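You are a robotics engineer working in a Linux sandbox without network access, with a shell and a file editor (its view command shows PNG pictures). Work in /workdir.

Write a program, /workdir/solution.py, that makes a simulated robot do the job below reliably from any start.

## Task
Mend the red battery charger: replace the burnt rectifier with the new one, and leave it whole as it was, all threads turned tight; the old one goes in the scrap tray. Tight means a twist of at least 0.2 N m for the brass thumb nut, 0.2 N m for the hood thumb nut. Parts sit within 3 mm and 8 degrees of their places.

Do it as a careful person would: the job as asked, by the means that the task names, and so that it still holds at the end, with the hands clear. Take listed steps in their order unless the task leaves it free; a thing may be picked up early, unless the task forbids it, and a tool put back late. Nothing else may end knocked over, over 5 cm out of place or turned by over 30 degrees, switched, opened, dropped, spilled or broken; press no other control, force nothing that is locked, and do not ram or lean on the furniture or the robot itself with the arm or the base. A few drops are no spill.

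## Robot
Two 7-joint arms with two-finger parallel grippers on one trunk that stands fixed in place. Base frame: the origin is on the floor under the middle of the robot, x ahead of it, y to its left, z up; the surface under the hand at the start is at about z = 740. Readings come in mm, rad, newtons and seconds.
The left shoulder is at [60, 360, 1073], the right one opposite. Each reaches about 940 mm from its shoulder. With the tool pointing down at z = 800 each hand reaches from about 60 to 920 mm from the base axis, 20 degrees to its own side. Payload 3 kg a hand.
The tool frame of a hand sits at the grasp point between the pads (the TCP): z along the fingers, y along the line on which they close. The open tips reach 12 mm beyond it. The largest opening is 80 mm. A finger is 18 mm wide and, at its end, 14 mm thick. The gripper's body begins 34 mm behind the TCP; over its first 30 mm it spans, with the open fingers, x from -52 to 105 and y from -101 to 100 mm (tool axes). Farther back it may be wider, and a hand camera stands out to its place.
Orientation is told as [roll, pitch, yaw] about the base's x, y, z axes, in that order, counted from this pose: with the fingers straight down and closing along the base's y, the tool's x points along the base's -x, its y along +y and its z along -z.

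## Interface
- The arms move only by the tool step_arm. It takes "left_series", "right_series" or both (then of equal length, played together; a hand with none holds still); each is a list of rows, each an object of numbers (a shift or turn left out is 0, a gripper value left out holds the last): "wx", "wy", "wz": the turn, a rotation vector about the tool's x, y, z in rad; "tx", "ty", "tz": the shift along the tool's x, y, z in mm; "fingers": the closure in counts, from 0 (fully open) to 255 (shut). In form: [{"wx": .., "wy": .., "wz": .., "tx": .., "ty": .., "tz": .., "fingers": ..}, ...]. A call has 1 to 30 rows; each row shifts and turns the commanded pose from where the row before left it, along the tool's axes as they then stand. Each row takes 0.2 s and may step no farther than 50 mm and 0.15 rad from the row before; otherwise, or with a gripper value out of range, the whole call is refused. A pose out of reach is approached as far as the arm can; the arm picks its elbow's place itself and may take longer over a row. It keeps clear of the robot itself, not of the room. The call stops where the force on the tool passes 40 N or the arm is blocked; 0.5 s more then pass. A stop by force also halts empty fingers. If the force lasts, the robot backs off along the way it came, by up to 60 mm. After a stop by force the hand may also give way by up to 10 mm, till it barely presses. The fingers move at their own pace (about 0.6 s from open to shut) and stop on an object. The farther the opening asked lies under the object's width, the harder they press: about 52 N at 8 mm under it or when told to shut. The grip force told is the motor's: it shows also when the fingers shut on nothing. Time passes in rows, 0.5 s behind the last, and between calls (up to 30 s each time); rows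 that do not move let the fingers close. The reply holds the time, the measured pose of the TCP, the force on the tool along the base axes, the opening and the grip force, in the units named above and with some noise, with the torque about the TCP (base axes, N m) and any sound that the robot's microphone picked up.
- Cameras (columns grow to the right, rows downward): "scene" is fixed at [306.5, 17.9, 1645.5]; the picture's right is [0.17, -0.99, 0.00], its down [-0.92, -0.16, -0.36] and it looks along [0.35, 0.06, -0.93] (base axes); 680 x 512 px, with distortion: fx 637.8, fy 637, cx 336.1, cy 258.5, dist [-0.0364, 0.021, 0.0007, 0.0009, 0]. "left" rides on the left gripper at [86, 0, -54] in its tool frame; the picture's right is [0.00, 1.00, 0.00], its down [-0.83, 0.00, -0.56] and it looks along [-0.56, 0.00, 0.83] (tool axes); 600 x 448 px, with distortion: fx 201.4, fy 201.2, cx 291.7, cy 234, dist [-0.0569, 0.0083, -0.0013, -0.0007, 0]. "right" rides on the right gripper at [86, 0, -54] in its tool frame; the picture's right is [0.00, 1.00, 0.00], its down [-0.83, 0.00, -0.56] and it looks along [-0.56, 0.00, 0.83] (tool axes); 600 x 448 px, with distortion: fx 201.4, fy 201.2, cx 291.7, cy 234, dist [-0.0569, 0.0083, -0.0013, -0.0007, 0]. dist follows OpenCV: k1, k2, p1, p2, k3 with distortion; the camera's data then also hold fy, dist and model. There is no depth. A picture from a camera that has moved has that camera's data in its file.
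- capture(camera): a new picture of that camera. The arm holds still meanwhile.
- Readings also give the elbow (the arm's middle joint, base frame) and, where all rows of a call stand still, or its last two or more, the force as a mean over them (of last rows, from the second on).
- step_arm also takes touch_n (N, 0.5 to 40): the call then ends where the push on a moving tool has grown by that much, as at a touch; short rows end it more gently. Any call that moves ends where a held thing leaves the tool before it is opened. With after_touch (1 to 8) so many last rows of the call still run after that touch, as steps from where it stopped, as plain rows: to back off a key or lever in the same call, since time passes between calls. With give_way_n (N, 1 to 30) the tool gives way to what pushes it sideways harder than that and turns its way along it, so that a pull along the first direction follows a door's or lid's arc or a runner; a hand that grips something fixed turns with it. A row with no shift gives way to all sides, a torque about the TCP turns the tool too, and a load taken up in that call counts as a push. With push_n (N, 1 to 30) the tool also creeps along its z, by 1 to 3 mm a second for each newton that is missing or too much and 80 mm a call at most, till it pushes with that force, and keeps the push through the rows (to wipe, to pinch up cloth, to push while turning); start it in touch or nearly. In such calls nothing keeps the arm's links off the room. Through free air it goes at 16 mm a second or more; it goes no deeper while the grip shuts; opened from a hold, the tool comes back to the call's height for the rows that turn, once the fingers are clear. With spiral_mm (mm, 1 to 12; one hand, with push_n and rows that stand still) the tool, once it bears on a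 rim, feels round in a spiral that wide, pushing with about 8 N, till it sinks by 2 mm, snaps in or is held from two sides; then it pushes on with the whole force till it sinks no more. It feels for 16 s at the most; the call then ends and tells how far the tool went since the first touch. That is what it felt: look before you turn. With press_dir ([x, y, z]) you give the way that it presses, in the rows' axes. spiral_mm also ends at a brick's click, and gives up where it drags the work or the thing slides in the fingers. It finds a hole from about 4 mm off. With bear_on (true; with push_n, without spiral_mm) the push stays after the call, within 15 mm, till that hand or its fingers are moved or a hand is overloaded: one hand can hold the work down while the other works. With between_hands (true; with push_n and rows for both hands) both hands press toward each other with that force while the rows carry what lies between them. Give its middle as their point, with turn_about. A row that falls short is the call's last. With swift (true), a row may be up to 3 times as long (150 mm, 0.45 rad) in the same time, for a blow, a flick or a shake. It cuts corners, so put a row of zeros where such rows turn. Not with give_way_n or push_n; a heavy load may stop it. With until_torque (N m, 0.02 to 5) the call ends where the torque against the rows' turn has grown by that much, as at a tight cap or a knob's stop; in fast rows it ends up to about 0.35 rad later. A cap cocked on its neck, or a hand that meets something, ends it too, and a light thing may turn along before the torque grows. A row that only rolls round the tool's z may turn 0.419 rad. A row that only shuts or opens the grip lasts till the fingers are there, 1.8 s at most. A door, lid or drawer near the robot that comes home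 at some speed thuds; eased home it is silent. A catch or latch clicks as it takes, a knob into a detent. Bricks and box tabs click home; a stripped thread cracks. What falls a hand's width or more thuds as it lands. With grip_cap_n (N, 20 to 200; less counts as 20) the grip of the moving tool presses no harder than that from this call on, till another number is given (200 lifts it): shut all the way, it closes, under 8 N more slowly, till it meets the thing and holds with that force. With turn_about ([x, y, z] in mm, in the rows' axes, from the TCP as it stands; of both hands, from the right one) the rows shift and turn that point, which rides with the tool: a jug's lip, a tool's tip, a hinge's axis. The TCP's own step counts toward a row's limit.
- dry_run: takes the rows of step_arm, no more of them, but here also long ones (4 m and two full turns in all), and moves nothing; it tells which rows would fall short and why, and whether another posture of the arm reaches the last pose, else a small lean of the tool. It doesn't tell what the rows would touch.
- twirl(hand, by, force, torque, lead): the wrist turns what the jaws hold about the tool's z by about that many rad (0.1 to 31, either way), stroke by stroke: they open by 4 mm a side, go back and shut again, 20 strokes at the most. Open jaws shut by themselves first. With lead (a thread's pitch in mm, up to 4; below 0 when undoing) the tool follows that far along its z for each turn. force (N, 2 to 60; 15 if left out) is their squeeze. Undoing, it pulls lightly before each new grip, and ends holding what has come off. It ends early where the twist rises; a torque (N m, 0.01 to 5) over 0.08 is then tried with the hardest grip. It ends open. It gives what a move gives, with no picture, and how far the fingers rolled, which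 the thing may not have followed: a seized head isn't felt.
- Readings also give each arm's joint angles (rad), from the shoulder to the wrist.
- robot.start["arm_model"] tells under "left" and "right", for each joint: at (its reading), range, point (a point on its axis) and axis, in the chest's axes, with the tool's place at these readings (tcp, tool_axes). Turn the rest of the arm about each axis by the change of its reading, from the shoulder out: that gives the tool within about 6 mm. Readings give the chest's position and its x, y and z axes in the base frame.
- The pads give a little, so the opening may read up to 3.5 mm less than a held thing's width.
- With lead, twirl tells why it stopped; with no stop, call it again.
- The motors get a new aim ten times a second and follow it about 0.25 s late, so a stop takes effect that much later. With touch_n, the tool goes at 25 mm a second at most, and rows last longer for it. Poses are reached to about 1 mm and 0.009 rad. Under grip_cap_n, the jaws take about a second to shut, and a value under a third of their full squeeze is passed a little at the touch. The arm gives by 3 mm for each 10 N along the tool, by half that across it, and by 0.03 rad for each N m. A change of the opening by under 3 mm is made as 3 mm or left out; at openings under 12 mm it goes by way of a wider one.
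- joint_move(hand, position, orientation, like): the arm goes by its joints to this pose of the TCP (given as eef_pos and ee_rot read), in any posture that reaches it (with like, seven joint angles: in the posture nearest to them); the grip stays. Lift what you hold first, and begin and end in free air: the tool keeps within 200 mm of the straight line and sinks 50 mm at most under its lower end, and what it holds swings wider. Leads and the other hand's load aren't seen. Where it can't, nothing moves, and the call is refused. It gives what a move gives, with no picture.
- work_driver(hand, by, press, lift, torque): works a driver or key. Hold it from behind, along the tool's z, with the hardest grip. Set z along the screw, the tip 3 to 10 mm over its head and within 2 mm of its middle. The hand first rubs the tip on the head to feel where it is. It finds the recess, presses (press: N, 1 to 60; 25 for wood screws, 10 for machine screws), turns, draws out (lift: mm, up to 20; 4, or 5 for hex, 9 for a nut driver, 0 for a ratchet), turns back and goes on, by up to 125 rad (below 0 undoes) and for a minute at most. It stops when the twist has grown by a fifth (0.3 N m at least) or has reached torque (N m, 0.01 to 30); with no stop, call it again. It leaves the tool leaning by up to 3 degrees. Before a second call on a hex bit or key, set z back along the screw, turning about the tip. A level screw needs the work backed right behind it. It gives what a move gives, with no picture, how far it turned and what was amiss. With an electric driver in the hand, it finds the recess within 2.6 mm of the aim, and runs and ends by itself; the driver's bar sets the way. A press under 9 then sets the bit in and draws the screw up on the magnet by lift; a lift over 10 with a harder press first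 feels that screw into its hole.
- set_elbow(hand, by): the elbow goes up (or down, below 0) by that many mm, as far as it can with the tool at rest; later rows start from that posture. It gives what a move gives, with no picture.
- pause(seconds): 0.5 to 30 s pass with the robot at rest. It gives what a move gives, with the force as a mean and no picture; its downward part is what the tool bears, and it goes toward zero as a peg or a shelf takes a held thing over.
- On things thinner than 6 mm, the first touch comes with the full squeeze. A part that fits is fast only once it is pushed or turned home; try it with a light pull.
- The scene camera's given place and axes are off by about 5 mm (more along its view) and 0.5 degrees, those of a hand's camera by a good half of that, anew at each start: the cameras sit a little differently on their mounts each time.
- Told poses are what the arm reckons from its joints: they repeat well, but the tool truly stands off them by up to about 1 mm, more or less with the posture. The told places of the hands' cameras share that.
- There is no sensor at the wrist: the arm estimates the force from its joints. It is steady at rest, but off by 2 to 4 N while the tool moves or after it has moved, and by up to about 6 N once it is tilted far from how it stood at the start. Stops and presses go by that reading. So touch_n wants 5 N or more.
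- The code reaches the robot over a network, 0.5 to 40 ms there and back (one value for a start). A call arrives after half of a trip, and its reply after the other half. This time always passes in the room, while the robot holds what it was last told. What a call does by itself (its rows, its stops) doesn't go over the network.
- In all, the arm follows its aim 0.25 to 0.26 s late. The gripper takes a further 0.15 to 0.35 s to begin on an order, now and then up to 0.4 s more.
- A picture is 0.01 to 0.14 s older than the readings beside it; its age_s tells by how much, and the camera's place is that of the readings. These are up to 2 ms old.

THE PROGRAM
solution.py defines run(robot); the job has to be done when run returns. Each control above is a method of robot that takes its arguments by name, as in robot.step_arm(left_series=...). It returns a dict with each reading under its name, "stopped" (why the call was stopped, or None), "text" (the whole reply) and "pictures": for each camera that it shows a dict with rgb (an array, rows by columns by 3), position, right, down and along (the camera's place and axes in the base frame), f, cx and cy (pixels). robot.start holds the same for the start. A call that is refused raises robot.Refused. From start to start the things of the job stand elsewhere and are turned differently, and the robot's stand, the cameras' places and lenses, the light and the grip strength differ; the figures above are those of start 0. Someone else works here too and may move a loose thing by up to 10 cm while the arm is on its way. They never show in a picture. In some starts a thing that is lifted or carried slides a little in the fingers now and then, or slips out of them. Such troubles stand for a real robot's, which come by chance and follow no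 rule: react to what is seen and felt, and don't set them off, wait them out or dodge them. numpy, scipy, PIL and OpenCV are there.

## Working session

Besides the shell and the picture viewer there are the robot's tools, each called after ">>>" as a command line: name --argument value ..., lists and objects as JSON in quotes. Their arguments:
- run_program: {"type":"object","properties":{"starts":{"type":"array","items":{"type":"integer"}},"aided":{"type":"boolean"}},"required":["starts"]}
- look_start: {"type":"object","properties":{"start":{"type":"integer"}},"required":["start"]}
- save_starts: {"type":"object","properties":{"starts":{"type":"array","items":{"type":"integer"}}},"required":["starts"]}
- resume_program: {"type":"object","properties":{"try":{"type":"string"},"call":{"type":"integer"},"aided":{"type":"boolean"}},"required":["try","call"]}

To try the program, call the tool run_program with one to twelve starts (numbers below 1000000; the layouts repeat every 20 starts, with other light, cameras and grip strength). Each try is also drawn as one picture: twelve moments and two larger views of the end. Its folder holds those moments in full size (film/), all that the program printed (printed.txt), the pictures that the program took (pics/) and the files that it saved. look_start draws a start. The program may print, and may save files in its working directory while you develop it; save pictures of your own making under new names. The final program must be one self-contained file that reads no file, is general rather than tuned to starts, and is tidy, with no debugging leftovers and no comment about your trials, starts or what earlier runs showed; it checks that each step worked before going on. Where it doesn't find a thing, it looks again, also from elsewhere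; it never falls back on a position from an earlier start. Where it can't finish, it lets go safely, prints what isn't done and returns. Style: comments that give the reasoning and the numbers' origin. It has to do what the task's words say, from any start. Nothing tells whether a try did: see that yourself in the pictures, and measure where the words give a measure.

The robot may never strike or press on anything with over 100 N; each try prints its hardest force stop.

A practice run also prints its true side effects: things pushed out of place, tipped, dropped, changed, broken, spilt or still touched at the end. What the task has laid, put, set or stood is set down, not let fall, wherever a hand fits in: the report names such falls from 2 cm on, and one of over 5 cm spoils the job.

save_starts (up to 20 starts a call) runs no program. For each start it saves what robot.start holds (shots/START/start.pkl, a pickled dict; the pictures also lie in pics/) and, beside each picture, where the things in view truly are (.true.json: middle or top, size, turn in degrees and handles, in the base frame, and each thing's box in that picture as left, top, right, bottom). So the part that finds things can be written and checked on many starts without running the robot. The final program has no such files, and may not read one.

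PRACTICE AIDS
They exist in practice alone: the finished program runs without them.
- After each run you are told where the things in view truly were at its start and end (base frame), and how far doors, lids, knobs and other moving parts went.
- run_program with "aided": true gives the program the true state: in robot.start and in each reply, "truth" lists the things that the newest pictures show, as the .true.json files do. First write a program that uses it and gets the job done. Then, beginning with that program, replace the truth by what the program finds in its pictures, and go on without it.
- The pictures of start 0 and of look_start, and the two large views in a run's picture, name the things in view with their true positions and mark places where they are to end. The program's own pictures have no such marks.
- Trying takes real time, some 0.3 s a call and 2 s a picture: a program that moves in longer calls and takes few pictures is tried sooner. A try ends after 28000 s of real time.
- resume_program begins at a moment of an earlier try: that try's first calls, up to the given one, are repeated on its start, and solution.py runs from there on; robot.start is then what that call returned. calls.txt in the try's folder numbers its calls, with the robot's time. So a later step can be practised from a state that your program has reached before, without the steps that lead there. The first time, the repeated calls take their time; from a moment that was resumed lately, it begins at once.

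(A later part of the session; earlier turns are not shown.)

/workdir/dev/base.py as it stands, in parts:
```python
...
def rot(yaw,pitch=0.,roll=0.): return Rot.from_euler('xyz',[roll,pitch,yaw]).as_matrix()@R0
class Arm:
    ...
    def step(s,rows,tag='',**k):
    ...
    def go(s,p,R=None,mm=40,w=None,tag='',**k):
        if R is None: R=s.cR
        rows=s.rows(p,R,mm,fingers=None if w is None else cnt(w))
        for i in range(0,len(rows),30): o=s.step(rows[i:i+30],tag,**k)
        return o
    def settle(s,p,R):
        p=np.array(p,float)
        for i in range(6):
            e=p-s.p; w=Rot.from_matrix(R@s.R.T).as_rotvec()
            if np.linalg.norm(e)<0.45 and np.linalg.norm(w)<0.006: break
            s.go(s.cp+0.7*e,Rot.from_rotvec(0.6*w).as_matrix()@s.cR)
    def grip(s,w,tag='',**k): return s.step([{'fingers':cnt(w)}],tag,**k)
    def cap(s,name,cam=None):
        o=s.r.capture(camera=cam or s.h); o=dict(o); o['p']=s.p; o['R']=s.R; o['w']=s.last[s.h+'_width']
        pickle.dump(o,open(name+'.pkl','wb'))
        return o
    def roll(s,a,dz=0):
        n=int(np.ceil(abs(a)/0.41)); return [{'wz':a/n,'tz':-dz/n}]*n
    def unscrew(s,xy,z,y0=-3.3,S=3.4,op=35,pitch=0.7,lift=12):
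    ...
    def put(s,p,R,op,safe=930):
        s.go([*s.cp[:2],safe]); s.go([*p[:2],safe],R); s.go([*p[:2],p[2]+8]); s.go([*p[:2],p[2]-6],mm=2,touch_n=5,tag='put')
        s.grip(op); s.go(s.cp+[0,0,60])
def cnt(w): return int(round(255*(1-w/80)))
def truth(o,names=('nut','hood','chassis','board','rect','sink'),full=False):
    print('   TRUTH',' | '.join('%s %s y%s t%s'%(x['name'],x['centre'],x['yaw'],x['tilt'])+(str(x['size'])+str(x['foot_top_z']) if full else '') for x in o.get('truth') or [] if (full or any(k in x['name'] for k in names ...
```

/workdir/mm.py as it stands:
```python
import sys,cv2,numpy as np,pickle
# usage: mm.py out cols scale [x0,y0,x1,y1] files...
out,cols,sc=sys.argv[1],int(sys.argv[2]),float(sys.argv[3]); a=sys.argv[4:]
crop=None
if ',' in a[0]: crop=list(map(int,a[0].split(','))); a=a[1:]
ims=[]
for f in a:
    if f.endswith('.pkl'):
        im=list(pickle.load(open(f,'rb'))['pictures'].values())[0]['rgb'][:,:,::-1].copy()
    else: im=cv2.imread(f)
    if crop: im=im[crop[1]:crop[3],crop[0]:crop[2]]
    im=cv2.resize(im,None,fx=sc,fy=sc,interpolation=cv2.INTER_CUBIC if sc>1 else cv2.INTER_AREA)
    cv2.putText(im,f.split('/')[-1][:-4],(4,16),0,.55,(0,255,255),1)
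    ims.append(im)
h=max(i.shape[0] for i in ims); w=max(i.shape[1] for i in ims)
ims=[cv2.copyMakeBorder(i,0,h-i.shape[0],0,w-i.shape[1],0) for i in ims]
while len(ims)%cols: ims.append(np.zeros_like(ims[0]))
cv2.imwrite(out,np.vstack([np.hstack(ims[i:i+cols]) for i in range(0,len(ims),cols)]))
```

```bash
cd /workdir; d=$(ls -d runs/* | tail -1); echo $d; cat $d/printed.txt | cut -c1-220 | head -38; cd $d; python3 ../../mm.py ../../tmp/a.png 3 1.6 130,100,470,400 r_held.pkl tray.pkl sock_b.pkl new_above.pkl new_at.pkl new_held.pkl; tail -3 calls.txt
```

```text
runs/009_start0
down t 511.4 [672.8, 84.8, 803.8] [0.0, -0.002, -1.571] F [-0.9, -1.3, 0.4] T [0.02, -0.12, 0.09] w 39.8 0.1 
grip t 512.5 [672.7, 84.8, 803.8] [0.0, -0.002, -1.571] F [-0.95, -1.12, 0.4] T [-0.02, -0.12, 0.1] w 31.5 52.3 
rest t 513.7 [672.7, 84.8, 803.8] [0.0, -0.002, -1.571] F [-0.96, -1.1, 0.39] T [0.0, -0.12, 0.1] w 31.5 51.8 
pull t 515.0 [673.0, 84.6, 804.3] [0.0, -0.002, -1.571] F [-0.73, -1.18, 0.25] T [-0.03, -0.1, 0.02] w 31.5 52.0 
pull t 516.4 [672.7, 84.8, 805.3] [0.0, -0.002, -1.571] F [-1.09, -1.55, 0.15] T [0.0, -0.16, -0.04] w 31.5 52.1 
pull t 517.7 [673.4, 84.6, 806.8] [0.0, -0.002, -1.571] F [-1.0, -1.5, 0.01] T [0.0, -0.15, -0.02] w 31.5 51.7 
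pull t 519.0 [673.2, 84.5, 807.7] [0.0, -0.002, -1.571] F [-0.84, -1.56, -0.15] T [0.0, -0.14, 0.03] w 31.5 51.6 
   TRUTH new rectifier [723.0, -65.0, 762.0] y-90.0 t0 | burnt rectifier [673.0, 84.0, 795.0] y-90.0 t0 | charger chassis [667.0, 120.0, 801.0] y-90.0 t0
pull t 520.4 [673.1, 84.5, 808.4] [0.0, -0.002, -1.571] F [-0.94, -1.38, -0.25] T [0.03, -0.13, 0.04] w 31.5 52.4 
pull t 521.8 [673.0, 84.4, 809.4] [0.0, -0.002, -1.571] F [-1.21, -1.32, -0.09] T [0.05, -0.14, 0.0] w 31.5 52.3 
pull t 523.1 [673.1, 84.5, 811.3] [0.0, -0.002, -1.571] F [-0.72, -1.08, -0.26] T [-0.01, -0.07, -0.02] w 31.5 52.7 
pull t 524.4 [673.1, 84.5, 812.3] [0.0, -0.002, -1.571] F [-1.02, -0.9, -0.37] T [-0.04, -0.2, -0.06] w 31.5 51.3 
   TRUTH new rectifier [723.0, -65.0, 762.0] y-90.0 t0 | burnt rectifier [673.0, 84.0, 799.0] y-90.0 t0 | charger chassis [667.0, 120.0, 801.0] y-90.0 t0
pull t 525.8 [673.2, 84.6, 813.0] [0.0, -0.002, -1.571] F [-1.2, -0.75, -0.34] T [-0.09, -0.17, -0.06] w 31.5 52.4 
pull t 527.2 [673.1, 84.4, 813.8] [0.0, -0.002, -1.571] F [-1.31, -1.29, -0.47] T [-0.02, -0.07, -0.16] w 31.5 51.9 
pull t 528.5 [673.1, 84.5, 814.9] [0.0, -0.002, -1.571] F [-0.98, -1.21, -0.55] T [-0.05, -0.05, -0.1] w 31.5 52.6 
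pull t 529.9 [673.2, 84.7, 815.7] [0.0, -0.002, -1.571] F [-1.11, -1.25, -0.6] T [0.0, -0.05, -0.13] w 31.5 52.1 
   TRUTH new rectifier [723.0, -65.0, 762.0] y-90.0 t0 | burnt rectifier [673.0, 84.0, 802.0] y-90.0 t0 | charger chassis [667.0, 120.0, 801.0] y-90.0 t0
pull t 531.2 [673.0, 84.6, 816.5] [0.0, -0.002, -1.571] F [-1.07, -1.04, -0.99] T [-0.03, -0.06, -0.13] w 31.5 51.6 
pull t 532.6 [673.2, 84.7, 817.4] [0.0, -0.002, -1.571] F [-1.1, -1.35, -1.03] T [0.0, -0.14, -0.13] w 31.5 52.5 
up t 535.1 [672.9, 84.7, 865.3] [0.0, -0.002, -1.571] F [-1.4, -0.7, -0.7] T [-0.11, -0.15, -0.08] w 31.5 51.7 
   TRUTH new rectifier [723.0, -65.0, 762.0] y-90.0 t0 | burnt rectifier [673.0, 85.0, 852.0] y-90.0 t0 | charger chassis [667.0, 120.0, 801.0] y-90.0 t0
turn t 543.7 [621.6, -64.8, 865.7] [-0.005, 0.002, 1.197] F [-0.6, 0.2, -0.4] T [-0.1, -0.08, -0.02] w 31.5 52.6 
tray1 t 547.3 [621.6, -65.1, 790.4] [-0.005, 0.002, 1.204] F [-1.2, -0.3, 1.2] T [-0.13, -0.17, 0.17] w 31.5 51.7 
tray2 t 549.5 [621.6, -64.7, 777.0] [-0.003, 0.0, 1.204] F [0.4, -1.1, 2.1] T [0.03, 0.02, 0.07] w 31.5 51.6 stopped in row 8 (left hand): the force on the tool changed by as much as was asked; the c
   TRUTH new rectifier [723.0, -65.0, 762.0] y-90.0 t0[32.0, 32.0, 21.0][752.0, 773.0] | heat sink [342.0, 268.0, 749.0] y-180.0 t0[42.0, 42.0, 19.0][740.0, 759.0] | charger hood [443.0, 39.0, 797.0] y-90.0 t0[176.0, 124
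yaw90 t 554.8 [672.8, 83.1, 899.4] [0.003, 0.002, 1.566] F [-1.5, -1.1, 1.0] T [0.04, -0.13, -0.01] w 42.5 0.1 
x t 555.7 [673.9, 113.7, 864.7] [0.004, 0.0, 1.564] F [-0.6, -0.9, 1.6] T [-0.09, -0.12, 0.18] w 42.5 0.1 
every row is in reach
N t 559.9 [714.2, -38.9, 900.0] [0.003, 0.0, 1.564] F [0.1, -0.4, 0.5] T [-0.11, 0.07, -0.11] w 42.5 0.0 
     ['left hand out of reach, approached as far as the arm can: row 4 (row 4: the arm would meet the other arm; short by 28.0 mm and 0.0 rad)']
N t 563.9 [713.7, -39.0, 829.8] [0.003, -0.002, 1.564] F [0.2, -0.3, 0.3] T [-0.17, -0.08, 0.14] w 42.5 0.1 
[0.663, 1.127, -0.182, 0.916, 0.188, 1.114, 2.073]
Nd t 571.9 [715.5, -42.5, 784.5] [0.002, 0.002, 1.571] F [-0.4, -0.4, 1.0] T [-0.01, 0.04, -0.02] w 42.5 0.0 stopped in row 13 (left hand): the force on the tool changed by as much as was asked; the 
grip t 578.0 [723.3, -65.7, 777.4] [0.003, 0.0, 1.571] F [-0.8, -0.67, 0.63] T [-0.03, -0.05, 0.0] w 31.5 52.0 
rest t 579.1 [723.3, -65.7, 777.4] [0.003, 0.0, 1.571] F [-0.75, -0.7, 0.64] T [-0.03, -0.06, 0.01] w 31.5 52.0 
pull t 580.5 [723.4, -65.7, 778.3] [0.003, 0.0, 1.571] F [-0.74, -0.78, 0.34] T [-0.07, -0.05, -0.01] w 31.5 52.0 
pull t 581.8 [723.3, -65.5, 779.1] [0.003, 0.0, 1.571] F [-0.95, -0.69, -0.08] T [-0.03, -0.06, 0.0] w 31.5 51.2 
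314 595.2 s step_arm
315 597.3 s step_arm
316 597.4 s capture
```

View /workdir/tmp/a.png

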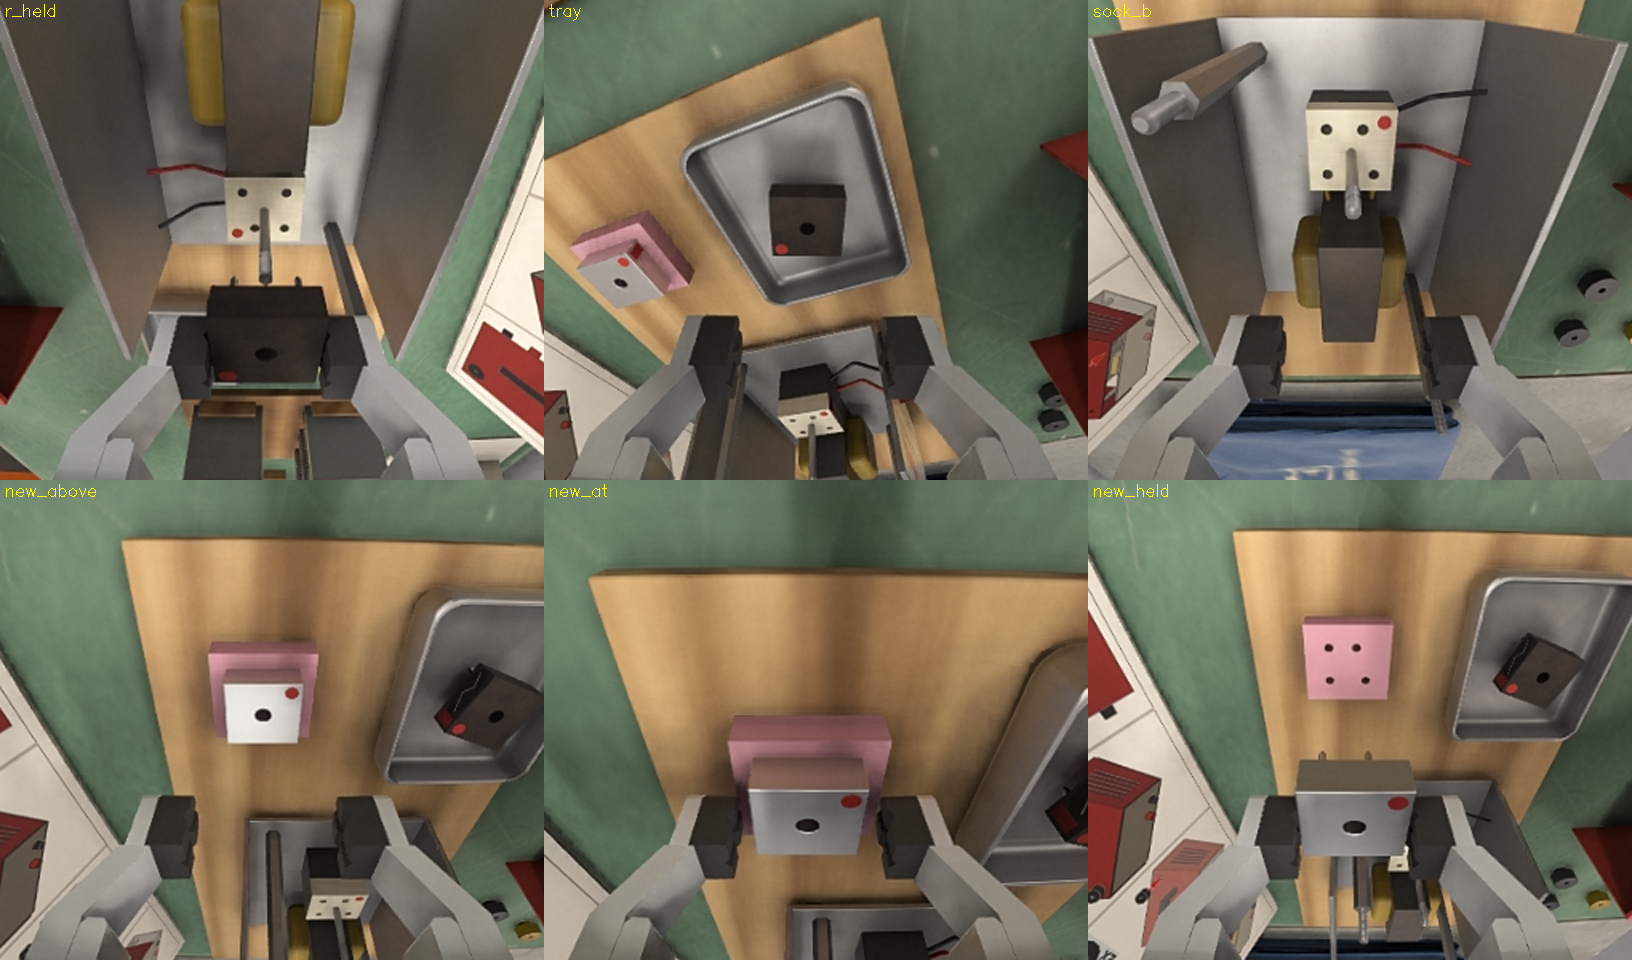

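```bash
cd /workdir; cat > dev/e9.py <<'E'
def run(robot):
    L=Arm(robot,'left')
    H=np.array([673,120.]); S=H+[0.3,-36]; Y=rot(1.5708)
    L.go([*S,865],Y,mm=20); L.settle([*S,865],Y); truth(L.cap('ins_above'),('rect','chassis'))
    L.go([*S,830],mm=3,touch_n=5,tag='stud'); L.go([*S,803],mm=2,touch_n=5,tag='ins');truth(L.cap('ins_at'),('rect','chassis'))
    L.step([{'tz':0.5}]*6+[{}]*3,'press');truth(L.cap('ins_at2'),('rect','chassis')); L.step([{'tz':-3}])
    L.grip(42); L.go([*S,870],mm=10); truth(L.cap('ins_done'),('rect','chassis'))
    L.go([*S,880],rot(0)); P=np.array([342,268.]); L.go([*P,880],w=56); L.go([*P,800],mm=20); L.settle([*P,800],rot(0)); L.cap('s_above')
    L.go([*P,762],mm=5,touch_n=6,tag='d'); L.grip(0,'grip'); L.go([*P,870],mm=10,tag='up'); L.go([*S,870],rot(-1.5708),mm=20,tag='carry'); L.settle([*S,866],rot(-1.5708)); truth(L.cap('s_held'),('sink','chassis'))
    L.go([*S,815],mm=2,touch_n=5,tag='sink on'); L.grip(52); L.go([*S,880],mm=10); truth(L.cap('s_done'),('sink','chassis'))
    L.go([*S,880],rot(0)); P=np.array([412,270.]); L.go([*P,880],w=40); L.go([*P,800],mm=20); L.settle([*P,800],rot(0)); L.cap('b_above')
    L.go([*P,756],mm=5,touch_n=6,tag='d'); L.grip(0,'grip'); L.go([*P,870],mm=10,tag='up'); L.go([*S,870],rot(0),mm=20,tag='carry'); L.settle([*S,860],rot(0)); truth(L.cap('b_held'),('brass','chassis'))
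    L.go([*S,830],mm=2,touch_n=5,tag='nut on'); truth(L.cap('b_on'),('brass','chassis'))
    for k in range(16):
        o=L.step([{'tz':0.4}]+L.roll(3.4)+[{}]*3,'in%d'%k,until_torque=0.15)
        if k%4==0: truth(L.cap('b_%d'%k),('brass','chassis'))
        if o['stopped']: break
        L.step([{'fingers':cnt(35)}]+L.roll(-3.4)+[{'fingers':255}])
    truth(L.cap('b_seat'),('brass','chassis'))
E
cat dev/base.py dev/e9.py > solution.py
```

```text
(no output)
```

>>> resume_program --try "runs/009_start0" --call 315 --aided true

```text
start 0: the program ran to its end; ended at 754 s after 87 calls; force stops 0; side effects: ch base is still touched; picture: runs/010_start0/film.png
truly, at the start (base frame, mm): new rectifier middle [723.0, -65.0, 762.0], turned -90.0 degrees; charger hood middle [673.0, 120.0, 816.0], turned -90.0 degrees; hood thumb nut middle [631.0, 190.0, 846.0], turned -90.0 degrees; hood thumb nut middle [715.0, 50.0, 846.0], turned -90.0 degrees; scrap top [621.0, -65.0, 753.0], turned -90.0 degrees; lead plate pack middle [638.0, -208.0, 803.0], turned -90.0 degrees; lead plate pack middle [638.0, -270.0, 803.0], turned -90.0 degrees; lead plate pack middle [638.0, -332.0, 803.0], turned -90.0 degrees; lead plate pack middle [758.0, -208.0, 803.0], turned -90.0 degrees; lead plate pack middle [758.0, -270.0, 803.0], turned -90.0 degrees; lead plate pack middle [758.0, -332.0, 803.0], turned -90.0 degrees; plate stand middle [698.0, -270.0, 751.0], turned -90.0 degrees; scrap tray middle [621.0, -65.0, 759.0], turned -90.0 degrees; charger chassis middle [667.0, 120.0, 801.0], turned -90.0 degrees; folded blue t-shirt middle [742.0, 528.0, 769.0], turned -89.0 degrees; folded blue t-shirt middle [749.0, 531.0, 749.0], turned -91.0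 degrees
truly, at the end (base frame, mm): new rectifier middle [723.0, -64.0, 762.0], turned -90.0 degrees; heat sink middle [523.0, 146.0, 749.0], turned 135.0 degrees; charger hood middle [443.0, 39.0, 797.0], turned -90.0 degrees; brass thumb nut middle [626.0, 96.0, 768.0], turned 128.0 degrees; hood thumb nut middle [480.0, 268.0, 747.0], turned 81.0 degrees; hood thumb nut middle [483.0, 209.0, 747.0], turned 81.0 degrees; burnt rectifier middle [739.0, -12.0, 759.0], turned 120.0 degrees; scrap top [621.0, -66.0, 753.0], turned -91.0 degrees; charger chassis middle [668.0, 120.0, 801.0], turned -91.0 degrees; repair board middle [673.0, 101.0, 750.0], turned -90.0 degrees; scrap tray middle [621.0, -66.0, 759.0], turned -91.0 degrees; charger leaflet middle [928.0, 84.0, 873.0], turned -83.0 degrees; lead plate pack middle [638.0, -208.0, 803.0], turned -90.0 degrees; lead plate pack middle [638.0, -270.0, 803.0], turned -90.0 degrees; lead plate pack middle [758.0, -208.0, 803.0], turned -90.0 degrees; lead plate pack middle [638.0, -332.0, 803.0], turned -90.0 degrees
1 
up t 657.1 [411.8, 270.7, 869.0] [0.004, 0.002, -0.002] F [0.2, -0.6, -0.3] T [0.06, 0.12, -0.12] w 24.6 51.6 
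carry t 661.0 [673.8, 85.3, 869.6] [-0.005, -0.003, 0.0] F [-0.7, 1.0, -1.2] T [-0.41, -0.02, 0.0] w 24.6 51.8 
   TRUTH brass thumb nut [674.0, 85.0, 851.0] y53.0 t0 | charger chassis [668.0, 120.0, 801.0] y-91.0 t0
nut on t 667.7 [673.7, 85.2, 849.3] [0.002, 0.005, 0.0] F [0.1, 1.2, 0.3] T [-0.29, -0.11, 0.05] w 24.6 51.9 stopped in row 8 (left hand): the force on the tool changed by as much as was asked; the c
   TRUTH brass thumb nut [675.0, 85.0, 841.0] y54.0 t1 | charger chassis [668.0, 120.0, 801.0] y-91.0 t0
in0 t 670.9 [674.2, 84.7, 849.0] [0.0, 0.0, 2.889] F [-1.04, 0.47, 0.91] T [-0.16, -0.07, -0.01] w 24.6 51.8 
   TRUTH brass thumb nut [672.0, 85.0, 841.0] y-141.0 t0 | charger chassis [668.0, 120.0, 801.0] y-91.0 t0
in1 t 678.6 [673.9, 84.9, 848.0] [0.002, -0.002, 2.889] F [0.75, -0.49, -0.38] T [-0.03, 0.07, 0.0] w 0.0 39.4 
in2 t 687.7 [674.2, 84.5, 847.7] [-0.003, 0.0, 2.883] F [-0.81, -0.08, 0.79] T [0.0, 0.02, 0.07] w 0.0 39.8 
in3 t 695.2 [673.8, 85.0, 848.1] [-0.004, -0.002, 2.888] F [-0.69, -0.01, -0.38] T [-0.04, -0.14, -0.04] w 0.0 40.5 
in4 t 703.0 [673.9, 84.4, 846.8] [-0.002, -0.004, 2.887] F [-1.04, 0.92, -0.21] T [-0.21, -0.13, 0.06] w 0.0 39.9 
   TRUTH brass thumb nut [626.0, 96.0, 768.0] y128.0 t90 | charger chassis [668.0, 120.0, 801.0] y-91.0 t0
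in5 t 711.6 [673.7, 84.6, 846.5] [-0.004, 0.0, 2.884] F [-1.21, 0.07, 0.21] T [-0.09, -0.1, -0.05] w 0.0 39.9 
in6 t 718.7 [673.6, 84.3, 846.5] [0.002, -0.003, 2.887] F [-0.26, -0.08, 0.65] T [-0.1, -0.01, -0.02] w 0.0 39.8 
in7 t 725.9 [673.5, 84.5, 846.5] [-0.004, -0.003, 2.883] F [-0.78, 0.03, 0.5] T [-0.12, -0.01, 0.12] w 0.0 40.5 
in8 t 733.4 [674.0, 84.2, 846.5] [-0.002, -0.007, 2.881] F [-0.51, -0.32, 3.51] T [-0.11, -0.07, 0.01] w 0.0 39.5 
   TRUTH brass thumb nut [626.0, 96.0, 768.0] y128.0 t90 | charger chassis [668.0, 120.0, 801.0] y-91.0 t0
in9 t 741.3 [673.6, 84.3, 846.5] [0.002, 0.0, 2.88] F [0.78, -0.84, 3.99] T [0.08, 0.12, -0.02] w 0.0 40.1 
in10 t 748.4 [674.0, 83.9, 844.4] [0.0, -0.002, 2.88] F [0.33, -3.18, -0.42] T [-0.14, -0.05, 0.0] w 4.2 52.1 
in11 t 753.7 [673.1, 84.0, 844.2] [0.002, 0.002, -0.611] F [-0.2, -0.4, 0.6] T [-0.03, 0.08, 0.04] w 4.0 51.7 stopped in row 4 (left hand): the torque grew by the amount asked; the commanded pose is n
   TRUTH brass thumb nut [626.0, 96.0, 768.0] y128.0 t90 | charger chassis [668.0, 120.0, 801.0] y-91.0 t0
```

```bash
cd /workdir; d=$(ls -d runs/* | tail -1); echo $d; cat $d/printed.txt | cut -c1-220 | head -32;  tail -3 $d/calls.txt
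```

```text
runs/010_start0
   TRUTH new rectifier [723.0, -65.0, 762.0] y-90.0 t0 | burnt rectifier [739.0, -13.0, 759.0] y120.0 t180 | charger chassis [668.0, 120.0, 801.0] y-91.0 t0
stud t 602.2 [672.9, 83.8, 846.4] [-0.005, 0.004, 1.576] F [0.7, 0.2, 1.2] T [-0.03, 0.09, 0.04] w 0.0 40.2 stopped in row 8 (left hand): the force on the tool changed by as much as was asked; the c
ins t 603.2 [672.8, 83.7, 846.4] [-0.005, 0.004, 1.576] F [0.8, 0.3, 1.0] T [-0.1, 0.08, 0.01] w 0.0 39.8 stopped in row 3 (left hand): the force on the tool changed by as much as was asked; the c
   TRUTH new rectifier [723.0, -65.0, 762.0] y-90.0 t0 | burnt rectifier [739.0, -13.0, 759.0] y120.0 t180 | charger chassis [668.0, 120.0, 801.0] y-91.0 t0
press t 605.6 [673.0, 83.7, 846.4] [-0.007, 0.003, 1.576] F [-1.26, 1.0, 7.46] T [-0.08, 0.1, 0.02] w 0.0 40.4 
   TRUTH new rectifier [723.0, -65.0, 762.0] y-90.0 t0 | burnt rectifier [739.0, -13.0, 759.0] y120.0 t180 | charger chassis [668.0, 120.0, 801.0] y-91.0 t0
   TRUTH new rectifier [723.0, -65.0, 762.0] y-90.0 t0 | burnt rectifier [739.0, -13.0, 759.0] y120.0 t180 | charger chassis [668.0, 120.0, 801.0] y-91.0 t0
d t 619.4 [342.5, 268.6, 761.9] [0.003, 0.004, -0.002] F [-0.1, -0.2, 1.3] T [-0.16, -0.02, 0.01] w 55.9 0.1 
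grip t 620.9 [342.4, 268.5, 761.8] [0.003, 0.004, -0.002] F [0.11, -0.31, 1.26] T [-0.16, 0.01, 0.0] w 40.9 51.5 
up t 625.4 [342.1, 268.2, 870.1] [0.002, -0.002, 0.005] F [0.0, 0.7, -0.9] T [-0.13, -0.07, -0.12] w 40.9 51.9 
carry t 628.8 [588.8, 132.4, 868.7] [-0.004, 0.004, -1.164] F [0.6, -1.8, -0.8] T [-0.09, 0.14, -0.08] w 0.0 40.5 stopped in row 15 (left hand): the held thing left the tool; the commanded pose is now the
     ['heard: thud']
   TRUTH heat sink [523.0, 146.0, 749.0] y135.0 t0 | charger chassis [668.0, 120.0, 801.0] y-91.0 t0
sink on t 636.6 [673.2, 83.6, 846.5] [-0.002, 0.002, -1.574] F [-0.3, 0.1, 0.9] T [-0.2, -0.01, 0.09] w 0.0 40.3 stopped in row 13 (left hand): the force on the tool changed by as much as was asked; the 
   TRUTH heat sink [523.0, 146.0, 749.0] y135.0 t0 | charger chassis [668.0, 120.0, 801.0] y-91.0 t0
d t 653.0 [411.7, 269.7, 755.5] [0.005, 0.002, -0.002] F [-1.1, -0.2, 0.9] T [0.03, -0.14, 0.15] w 39.8 0.1 
grip t 654.1 [411.8, 268.5, 755.4] [0.004, 0.002, -0.002] F [-0.8, -0.12, 0.92] T [-0.03, -0.1, 0.14] w 24.6 52.1 
up t 657.1 [411.8, 270.7, 869.0] [0.004, 0.002, -0.002] F [0.2, -0.6, -0.3] T [0.06, 0.12, -0.12] w 24.6 51.6 
carry t 661.0 [673.8, 85.3, 869.6] [-0.005, -0.003, 0.0] F [-0.7, 1.0, -1.2] T [-0.41, -0.02, 0.0] w 24.6 51.8 
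   TRUTH brass thumb nut [674.0, 85.0, 851.0] y53.0 t0 | charger chassis [668.0, 120.0, 801.0] y-91.0 t0
nut on t 667.7 [673.7, 85.2, 849.3] [0.002, 0.005, 0.0] F [0.1, 1.2, 0.3] T [-0.29, -0.11, 0.05] w 24.6 51.9 stopped in row 8 (left hand): the force on the tool changed by as much as was asked; the c
   TRUTH brass thumb nut [675.0, 85.0, 841.0] y54.0 t1 | charger chassis [668.0, 120.0, 801.0] y-91.0 t0
in0 t 670.9 [674.2, 84.7, 849.0] [0.0, 0.0, 2.889] F [-1.04, 0.47, 0.91] T [-0.16, -0.07, -0.01] w 24.6 51.8 
   TRUTH brass thumb nut [672.0, 85.0, 841.0] y-141.0 t0 | charger chassis [668.0, 120.0, 801.0] y-91.0 t0
in1 t 678.6 [673.9, 84.9, 848.0] [0.002, -0.002, 2.889] F [0.75, -0.49, -0.38] T [-0.03, 0.07, 0.0] w 0.0 39.4 
in2 t 687.7 [674.2, 84.5, 847.7] [-0.003, 0.0, 2.883] F [-0.81, -0.08, 0.79] T [0.0, 0.02, 0.07] w 0.0 39.8 
in3 t 695.2 [673.8, 85.0, 848.1] [-0.004, -0.002, 2.888] F [-0.69, -0.01, -0.38] T [-0.04, -0.14, -0.04] w 0.0 40.5 
in4 t 703.0 [673.9, 84.4, 846.8] [-0.002, -0.004, 2.887] F [-1.04, 0.92, -0.21] T [-0.21, -0.13, 0.06] w 0.0 39.9 
   TRUTH brass thumb nut [626.0, 96.0, 768.0] y128.0 t90 | charger chassis [668.0, 120.0, 801.0] y-91.0 t0
in5 t 711.6 [673.7, 84.6, 846.5] [-0.004, 0.0, 2.884] F [-1.21, 0.07, 0.21] T [-0.09, -0.1, -0.05] w 0.0 39.9 
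in6 t 718.7 [673.6, 84.3, 846.5] [0.002, -0.003, 2.887] F [-0.26, -0.08, 0.65] T [-0.1, -0.01, -0.02] w 0.0 39.8 
in7 t 725.9 [673.5, 84.5, 846.5] [-0.004, -0.003, 2.883] F [-0.78, 0.03, 0.5] T [-0.12, -0.01, 0.12] w 0.0 40.5 
400 752.4 s step_arm
401 753.7 s step_arm
402 753.7 s capture
```

```bash
cd /workdir; cat > dev/e10.py <<'E'
def T(o,name):
    return [np.array(x['centre']) for x in o['truth'] if x['name']==name]
def run(robot):
    L=Arm(robot,'left'); Rr=Arm(robot,'right')
    H=T(robot.start,'charger hood')[0][:2]; S=H+[0,-36]; Y=rot(-1.5708); Z=rot(0)
    Rr.go([450,-480,1080])
    _step=L.step
    def step(*a,**k):
        o=_step(*a,**k)
        if o['stopped'] and 'left the tool' in o['stopped']:
            truth(L.cap('drop')); raise SystemExit
        return o
    L.step=step
    # calibration views
    L.go([*H,940],Z)
    for i,y in enumerate((0,-1.57,-3.1,-1.57,0,1.4,0)):
        L.go([*H,940],rot(y)); L.step([{}]); 
        if i in(0,1,2,5): L.cap('cal%d'%i)
    P={'n1':H+[-150,170],'n2':H+[-150,105],'b':H+[-215,170],'s':H+[-215,90]}
    L.unscrew(H+[-42,70],853); L.cap('n1_held'); L.put([*P['n1'],755],Z,40,safe=900); L.cap('n1_put'); L.go([*L.cp[:2],900])
    L.unscrew(H+[42,-70],853); L.cap('n2_held'); L.go([*(H+[-30,-70]),890]); L.put([*P['n2'],755],Z,40,safe=905); L.cap('n2_put')
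    L.go([*L.cp[:2],930]); L.go([*H,930],Z); L.cap('hood_a'); L.go([*H,930],Y,w=45); L.cap('hood_b')
    L.go([*H,868],mm=15);L.settle([*H,868],Y); L.grip(0); L.cap('hood_c')
    L.go([*H,975],mm=10); L.cap('hood_up'); HP=H+[-230,-130]
    L.put([*HP,849],Y,45,safe=975); truth(L.cap('hood_put')); L.go([*L.cp[:2],930]); L.go([*S,930],Z); L.cap('in_a')
    L.unscrew(S,835); L.cap('b_held'); L.put([*P['b'],755],Z,40,safe=875); L.cap('b_put')
    L.go([*L.cp[:2],900]); L.go([*S,900],Y,w=52); L.go([*S,870]); L.settle([*S,870],Y); L.cap('s_above'); L.go([*S,822],mm=5,touch_n=6); L.grip(0); L.go([*S,866],mm=5); L.cap('s_held')
    L.go([*(H+[-150,-10]),866],mm=20); L.go([*P['s'],866],Z,mm=20); L.put([*P['s'],761],Z,56,safe=866); L.cap('s_put')
    L.go([*L.cp[:2],900]); L.go([*S,900],Y,w=42); L.go([*S,870]); L.settle([*S,870],Y); L.cap('r_above'); L.go([*S,804],mm=5,touch_n=6); L.grip(0); L.go([*S,865],mm=5); L.cap('r_held')
    L.go([*(H+[-52,-185]),865],mm=20); L.go([*(H+[-52,-185]),865],Z);  L.go([*(H+[-52,-185]),865],rot(1.2)); L.go([*(H+[-52,-185]),785],mm=10,touch_n=6); L.go([*(H+[-52,-185]),770],mm=2,touch_n=5); L.grip(42); L.go(L.cp+[0,0,90],mm=10); L.cap('tray')
    N=H+[50,-185]; Y=rot(1.5708); L.go([*N,870],Y); L.go([*N,820],mm=10);L.settle([*N,820],Y); L.cap('new_above'); L.go([*N,777],mm=5,touch_n=6); L.settle([*N,777],Y); L.grip(0,'grip'); L.go([*N,865],mm=10); L.cap('new_held')
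    L.go([*S,865],Y,mm=20); L.settle([*S,865],Y); truth(L.cap('ins_above'),('rect','chassis'))
    L.go([*S,830],mm=3,touch_n=5,tag='stud'); L.go([*S,803],mm=2,touch_n=5,tag='ins');truth(L.cap('ins_at'),('rect','chassis'))
    L.step([{'tz':0.5}]*4+[{}]*3,'press');truth(L.cap('ins_at2'),('rect','chassis')); L.step([{'tz':-2}])
    L.grip(42); L.go([*S,880],mm=10); truth(L.cap('ins_done'),('rect','chassis'))
    L.go([*S,880],Z); Y=rot(-1.5708); L.go([*P['s'],880],w=56); L.go([*P['s'],800],mm=20); L.settle([*P['s'],800],Z); L.cap('s_above2')
    L.go([*P['s'],762],mm=5,touch_n=6); L.grip(0); L.go([*P['s'],870],mm=10); L.go([*S,870],Y,mm=20); L.settle([*S,866],Y); truth(L.cap('s_held2'),('sink','chassis'))
    L.go([*S,815],mm=2,touch_n=5,tag='sink on'); L.grip(52); L.go([*S,880],mm=10); truth(L.cap('s_done'),('sink','chassis'))
    L.go([*S,880],Z); L.go([*P['b'],880],w=40); L.go([*P['b'],800],mm=20); L.settle([*P['b'],800],Z); L.cap('b_above')
    L.go([*P['b'],756],mm=5,touch_n=6); L.grip(0); L.go([*P['b'],870],mm=10); L.go([*S,870],Z,mm=20); L.settle([*S,860],Z); truth(L.cap('b_held2'),('brass','chassis'))
    L.go([*S,830],mm=2,touch_n=5,tag='nut on'); truth(L.cap('b_on'),('brass','chassis'))
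E
cat dev/base.py dev/e10.py > solution.py
```

```text
(no output)
```

>>> run_program --starts '[9]' --aided true

```text
start 9: the program ran to its end; ended at 529 s after 316 calls; force stops 0; side effects: ch nut is still touched; picture: runs/011_start9/film.png
truly, at the start (base frame, mm): new rectifier middle [723.0, -65.0, 762.0], turned -90.0 degrees; charger hood middle [673.0, 120.0, 816.0], turned -90.0 degrees; hood thumb nut middle [631.0, 190.0, 846.0], turned -90.0 degrees; hood thumb nut middle [715.0, 50.0, 846.0], turned -90.0 degrees; scrap top [621.0, -65.0, 753.0], turned -90.0 degrees; lead plate pack middle [638.0, -208.0, 803.0], turned -90.0 degrees; lead plate pack middle [638.0, -270.0, 803.0], turned -90.0 degrees; scrap tray middle [621.0, -65.0, 759.0], turned -90.0 degrees; lead plate pack middle [638.0, -332.0, 803.0], turned -90.0 degrees; lead plate pack middle [758.0, -208.0, 803.0], turned -90.0 degrees; lead plate pack middle [758.0, -270.0, 803.0], turned -90.0 degrees; plate stand middle [698.0, -270.0, 751.0], turned -90.0 degrees; lead plate pack middle [758.0, -332.0, 803.0], turned -90.0 degrees; charger chassis middle [667.0, 120.0, 801.0], turned -90.0 degrees; repair board middle [673.0, 100.0, 750.0], turned -90.0 degrees
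truly, at the end (base frame, mm): new rectifier middle [669.0, 15.0, 759.0], turned 115.0 degrees; heat sink middle [675.0, 78.0, 765.0], turned -87.0 degrees; charger hood middle [444.0, -11.0, 797.0], turned -90.0 degrees; brass thumb nut middle [676.0, 84.0, 820.0], turned 79.0 degrees; hood thumb nut middle [523.0, 289.0, 747.0], turned 81.0 degrees; hood thumb nut middle [523.0, 225.0, 747.0], turned 81.0 degrees; burnt rectifier middle [612.0, -20.0, 763.0], turned 71.0 degrees; scrap top [610.0, -24.0, 753.0], turned -88.0 degrees; repair board middle [658.0, 143.0, 750.0], turned -89.0 degrees; charger chassis middle [651.0, 165.0, 801.0], turned -89.0 degrees; scrap tray middle [610.0, -24.0, 759.0], turned -88.0 degrees; charger leaflet middle [912.0, 92.0, 873.0], turned -92.0 degrees; lead plate pack middle [638.0, -208.0, 803.0], turned -90.0 degrees; lead plate pack middle [758.0, -208.0, 803.0], turned -90.0 degrees; lead plate pack middle [638.0, -270.0, 803.0], turned -90.0 degrees; plate stand middle [698.0, -270.0, 751.0], turned -90.0 degrees
1.2, 0.1] T [-0.04, 0.04, -0.01] w 24.9 39.4 stopped in row 8 (left hand): the force on the tool changed by as much as was asked; the c
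put t 408.6 [457.5, 209.4, 760.3] [-0.002, 0.003, -0.002] F [0.5, 1.8, -0.2] T [-0.07, 0.01, 0.01] w 40.9 40.1 stopped in row 6 (left hand): the force on the tool changed by as much as was asked; the c
 t 439.1 [622.0, -63.1, 777.2] [-0.003, 0.0, 1.208] F [0.4, 0.9, -0.6] T [-0.03, 0.02, 0.06] w 31.6 39.8 stopped in row 8 (left hand): the force on the tool changed by as much as was asked; the c
grip t 454.7 [722.9, -65.6, 776.7] [0.0, 0.003, 1.571] F [0.73, 1.88, -0.99] T [-0.18, 0.01, -0.01] w 31.6 39.9 
   TRUTH new rectifier [673.0, 85.0, 852.0] y-90.0 t0 | burnt rectifier [612.0, -21.0, 763.0] y70.0 t0 | charger chassis [651.0, 165.0, 801.0] y-89.0 t0
stud t 464.7 [673.6, 84.6, 861.7] [-0.005, 0.0, 1.569] F [1.3, -2.0, -1.7] T [-0.13, 0.05, -0.12] w 31.6 40.5 stopped in row 3 (left hand): the force on the tool changed by as much as was asked; the c
ins t 465.6 [673.7, 84.6, 861.9] [0.0, 0.002, 1.573] F [1.7, -2.2, -0.8] T [-0.14, 0.03, -0.11] w 31.6 39.7 stopped in row 2 (left hand): the force on the tool changed by as much as was asked; the c
   TRUTH new rectifier [674.0, 85.0, 848.0] y-90.0 t0 | burnt rectifier [612.0, -20.0, 763.0] y70.0 t0 | charger chassis [651.0, 165.0, 801.0] y-89.0 t0
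press t 467.5 [673.6, 84.8, 861.8] [-0.005, 0.003, 1.569] F [1.0, -5.46, 2.18] T [-0.1, -0.04, -0.2] w 31.6 39.6 
   TRUTH new rectifier [674.0, 85.0, 848.0] y-90.0 t0 | burnt rectifier [612.0, -20.0, 763.0] y70.0 t0 | charger chassis [651.0, 165.0, 801.0] y-89.0 t0
   TRUTH new rectifier [669.0, 15.0, 759.0] y115.0 t180 | burnt rectifier [612.0, -20.0, 763.0] y71.0 t0 | charger chassis [651.0, 165.0, 801.0] y-89.0 t0
   TRUTH heat sink [673.0, 83.0, 852.0] y-90.0 t0 | charger chassis [651.0, 165.0, 801.0] y-89.0 t0
sink on t 497.9 [673.4, 84.8, 850.0] [0.003, 0.003, -1.571] F [0.1, 1.5, 0.4] T [0.01, -0.05, 0.1] w 40.9 40.4 stopped in row 10 (left hand): the force on the tool changed by as much as was asked; the 
   TRUTH heat sink [675.0, 78.0, 765.0] y-87.0 t18 | charger chassis [651.0, 165.0, 801.0] y-89.0 t0
   TRUTH brass thumb nut [676.0, 85.0, 850.0] y79.0 t0 | charger chassis [651.0, 165.0, 801.0] y-89.0 t0
nut on t 529.1 [672.8, 84.0, 830.0] [0.004, -0.002, 0.002] F [0.4, 1.9, 1.0] T [-0.17, 0.06, 0.05] w 24.6 40.0 
   TRUTH brass thumb nut [676.0, 84.0, 820.0] y79.0 t0 | charger chassis [651.0, 165.0, 801.0] y-89.0 t0
```

```bash
cd /workdir; d=$(ls -d runs/* | tail -1); echo $d; cat $d/printed.txt | grep -v ^pull | cut -c1-160 | head -14;  tail -3 $d/calls.txt
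```

```text
runs/011_start9
up t 133.0 [631.0, 190.4, 890.2] [-0.005, 0.0, 0.103] F [-0.3, 1.4, -0.9] T [-0.03, -0.1, -0.04] w 24.9 40.0 
put t 138.5 [523.1, 289.2, 753.8] [-0.002, 0.004, 0.0] F [0.4, 0.3, 0.6] T [-0.04, 0.08, 0.01] w 24.9 40.2 stopped in row 8 (left hand): the force on the tool c
up t 246.2 [715.0, 50.8, 889.7] [0.002, -0.005, 0.094] F [0.8, 0.8, -0.9] T [-0.06, -0.04, 0.03] w 24.9 39.8 
put t 252.9 [523.1, 224.8, 753.2] [-0.002, -0.005, 0.0] F [0.3, 1.1, 0.2] T [-0.11, 0.01, 0.04] w 24.9 39.7 stopped in row 7 (left hand): the force on the tool 
put t 273.4 [444.1, -11.5, 848.9] [-0.004, -0.002, -1.567] F [0.7, 0.9, -2.5] T [-0.05, -0.01, 0.07] w 13.9 39.8 stopped in row 7 (left hand): the force on the 
   TRUTH new rectifier [723.0, -65.0, 762.0] y-90.0 t0 | heat sink [673.0, 84.0, 810.0] y-90.0 t0 | charger hood [444.0, -11.0, 797.0] y-90.0 t0 | hood thumb nu
up t 379.0 [672.7, 84.3, 872.1] [-0.004, -0.002, 0.098] F [0.5, 1.7, -3.0] T [-0.13, -0.01, -0.05] w 24.9 39.8 
put t 385.2 [458.8, 290.8, 754.0] [0.005, -0.005, -0.005] F [-0.2, 1.2, 0.1] T [-0.04, 0.04, -0.01] w 24.9 39.4 stopped in row 8 (left hand): the force on the t
put t 408.6 [457.5, 209.4, 760.3] [-0.002, 0.003, -0.002] F [0.5, 1.8, -0.2] T [-0.07, 0.01, 0.01] w 40.9 40.1 stopped in row 6 (left hand): the force on the to
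 t 439.1 [622.0, -63.1, 777.2] [-0.003, 0.0, 1.208] F [0.4, 0.9, -0.6] T [-0.03, 0.02, 0.06] w 31.6 39.8 stopped in row 8 (left hand): the force on the tool cha
grip t 454.7 [722.9, -65.6, 776.7] [0.0, 0.003, 1.571] F [0.73, 1.88, -0.99] T [-0.18, 0.01, -0.01] w 31.6 39.9 
   TRUTH new rectifier [673.0, 85.0, 852.0] y-90.0 t0 | burnt rectifier [612.0, -21.0, 763.0] y70.0 t0 | charger chassis [651.0, 165.0, 801.0] y-89.0 t0
stud t 464.7 [673.6, 84.6, 861.7] [-0.005, 0.0, 1.569] F [1.3, -2.0, -1.7] T [-0.13, 0.05, -0.12] w 31.6 40.5 stopped in row 3 (left hand): the force on the too
ins t 465.6 [673.7, 84.6, 861.9] [0.0, 0.002, 1.573] F [1.7, -2.2, -0.8] T [-0.14, 0.03, -0.11] w 31.6 39.7 stopped in row 2 (left hand): the force on the tool 
314 525.6 s capture
315 529.1 s step_arm
316 529.1 s capture
```

```bash
cd /workdir; awk '$2>452 && $2<462' runs/011_start9/calls.txt; cat > dev/e11.py <<'E'
def run(robot):
    L=Arm(robot,'left')
    H=np.array([673,120.]); S=H+[0,-36]; Y=rot(1.5708); Z=rot(0)
    P={'n1':H+[-150,170],'n2':H+[-150,105],'b':H+[-215,170],'s':H+[-215,90]}
    L.go([*L.cp[:2],885],mm=10);L.go([*S,885],Y,mm=20); L.settle([*S,865],Y); truth(L.cap('ins_above'),('rect','chassis'))
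    L.go([*S,830],mm=3,touch_n=5,tag='stud'); L.go([*S,803],mm=2,touch_n=5,tag='ins');truth(L.cap('ins_at'),('rect','chassis'))
    L.step([{'tz':0.5}]*4+[{}]*3,'press');truth(L.cap('ins_at2'),('rect','chassis')); L.step([{'tz':-2}])
    L.grip(42); L.go([*S,880],mm=10); truth(L.cap('ins_done'),('rect','chassis'))
    L.go([*S,880],Z); Y=rot(-1.5708); L.go([*P['s'],880],w=56); L.go([*P['s'],800],mm=20); L.settle([*P['s'],800],Z); L.cap('s_above2')
    L.go([*P['s'],762],mm=5,touch_n=6); L.grip(0); L.go([*P['s'],880],mm=10); L.go([*S,880],Y,mm=20); L.settle([*S,866],Y); truth(L.cap('s_held2'),('sink','chassis'))
    L.go([*S,815],mm=2,touch_n=5,tag='sink on'); L.grip(52); L.go([*S,880],mm=10); truth(L.cap('s_done'),('sink','chassis'))
    L.go([*S,880],Z); L.go([*P['b'],880],w=40); L.go([*P['b'],800],mm=20); L.settle([*P['b'],800],Z); L.cap('b_above')
    L.go([*P['b'],756],mm=5,touch_n=6); L.grip(0); L.go([*P['b'],875],mm=10); L.go([*S,875],Z,mm=20); L.settle([*S,860],Z); truth(L.cap('b_held2'),('brass','chassis'))
    L.go([*S,830],mm=2,touch_n=5,tag='nut on'); truth(L.cap('b_on'),('brass','chassis'))
E
cat dev/base.py dev/e11.py > solution.py
```

```text
247 452.3 s step_arm
248 453.1 s step_arm
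249 454.7 s step_arm
250 457.0 s step_arm
251 457.0 s capture
252 459.1 s step_arm
253 459.9 s step_arm
254 460.6 s step_arm
255 461.3 s step_arm
```

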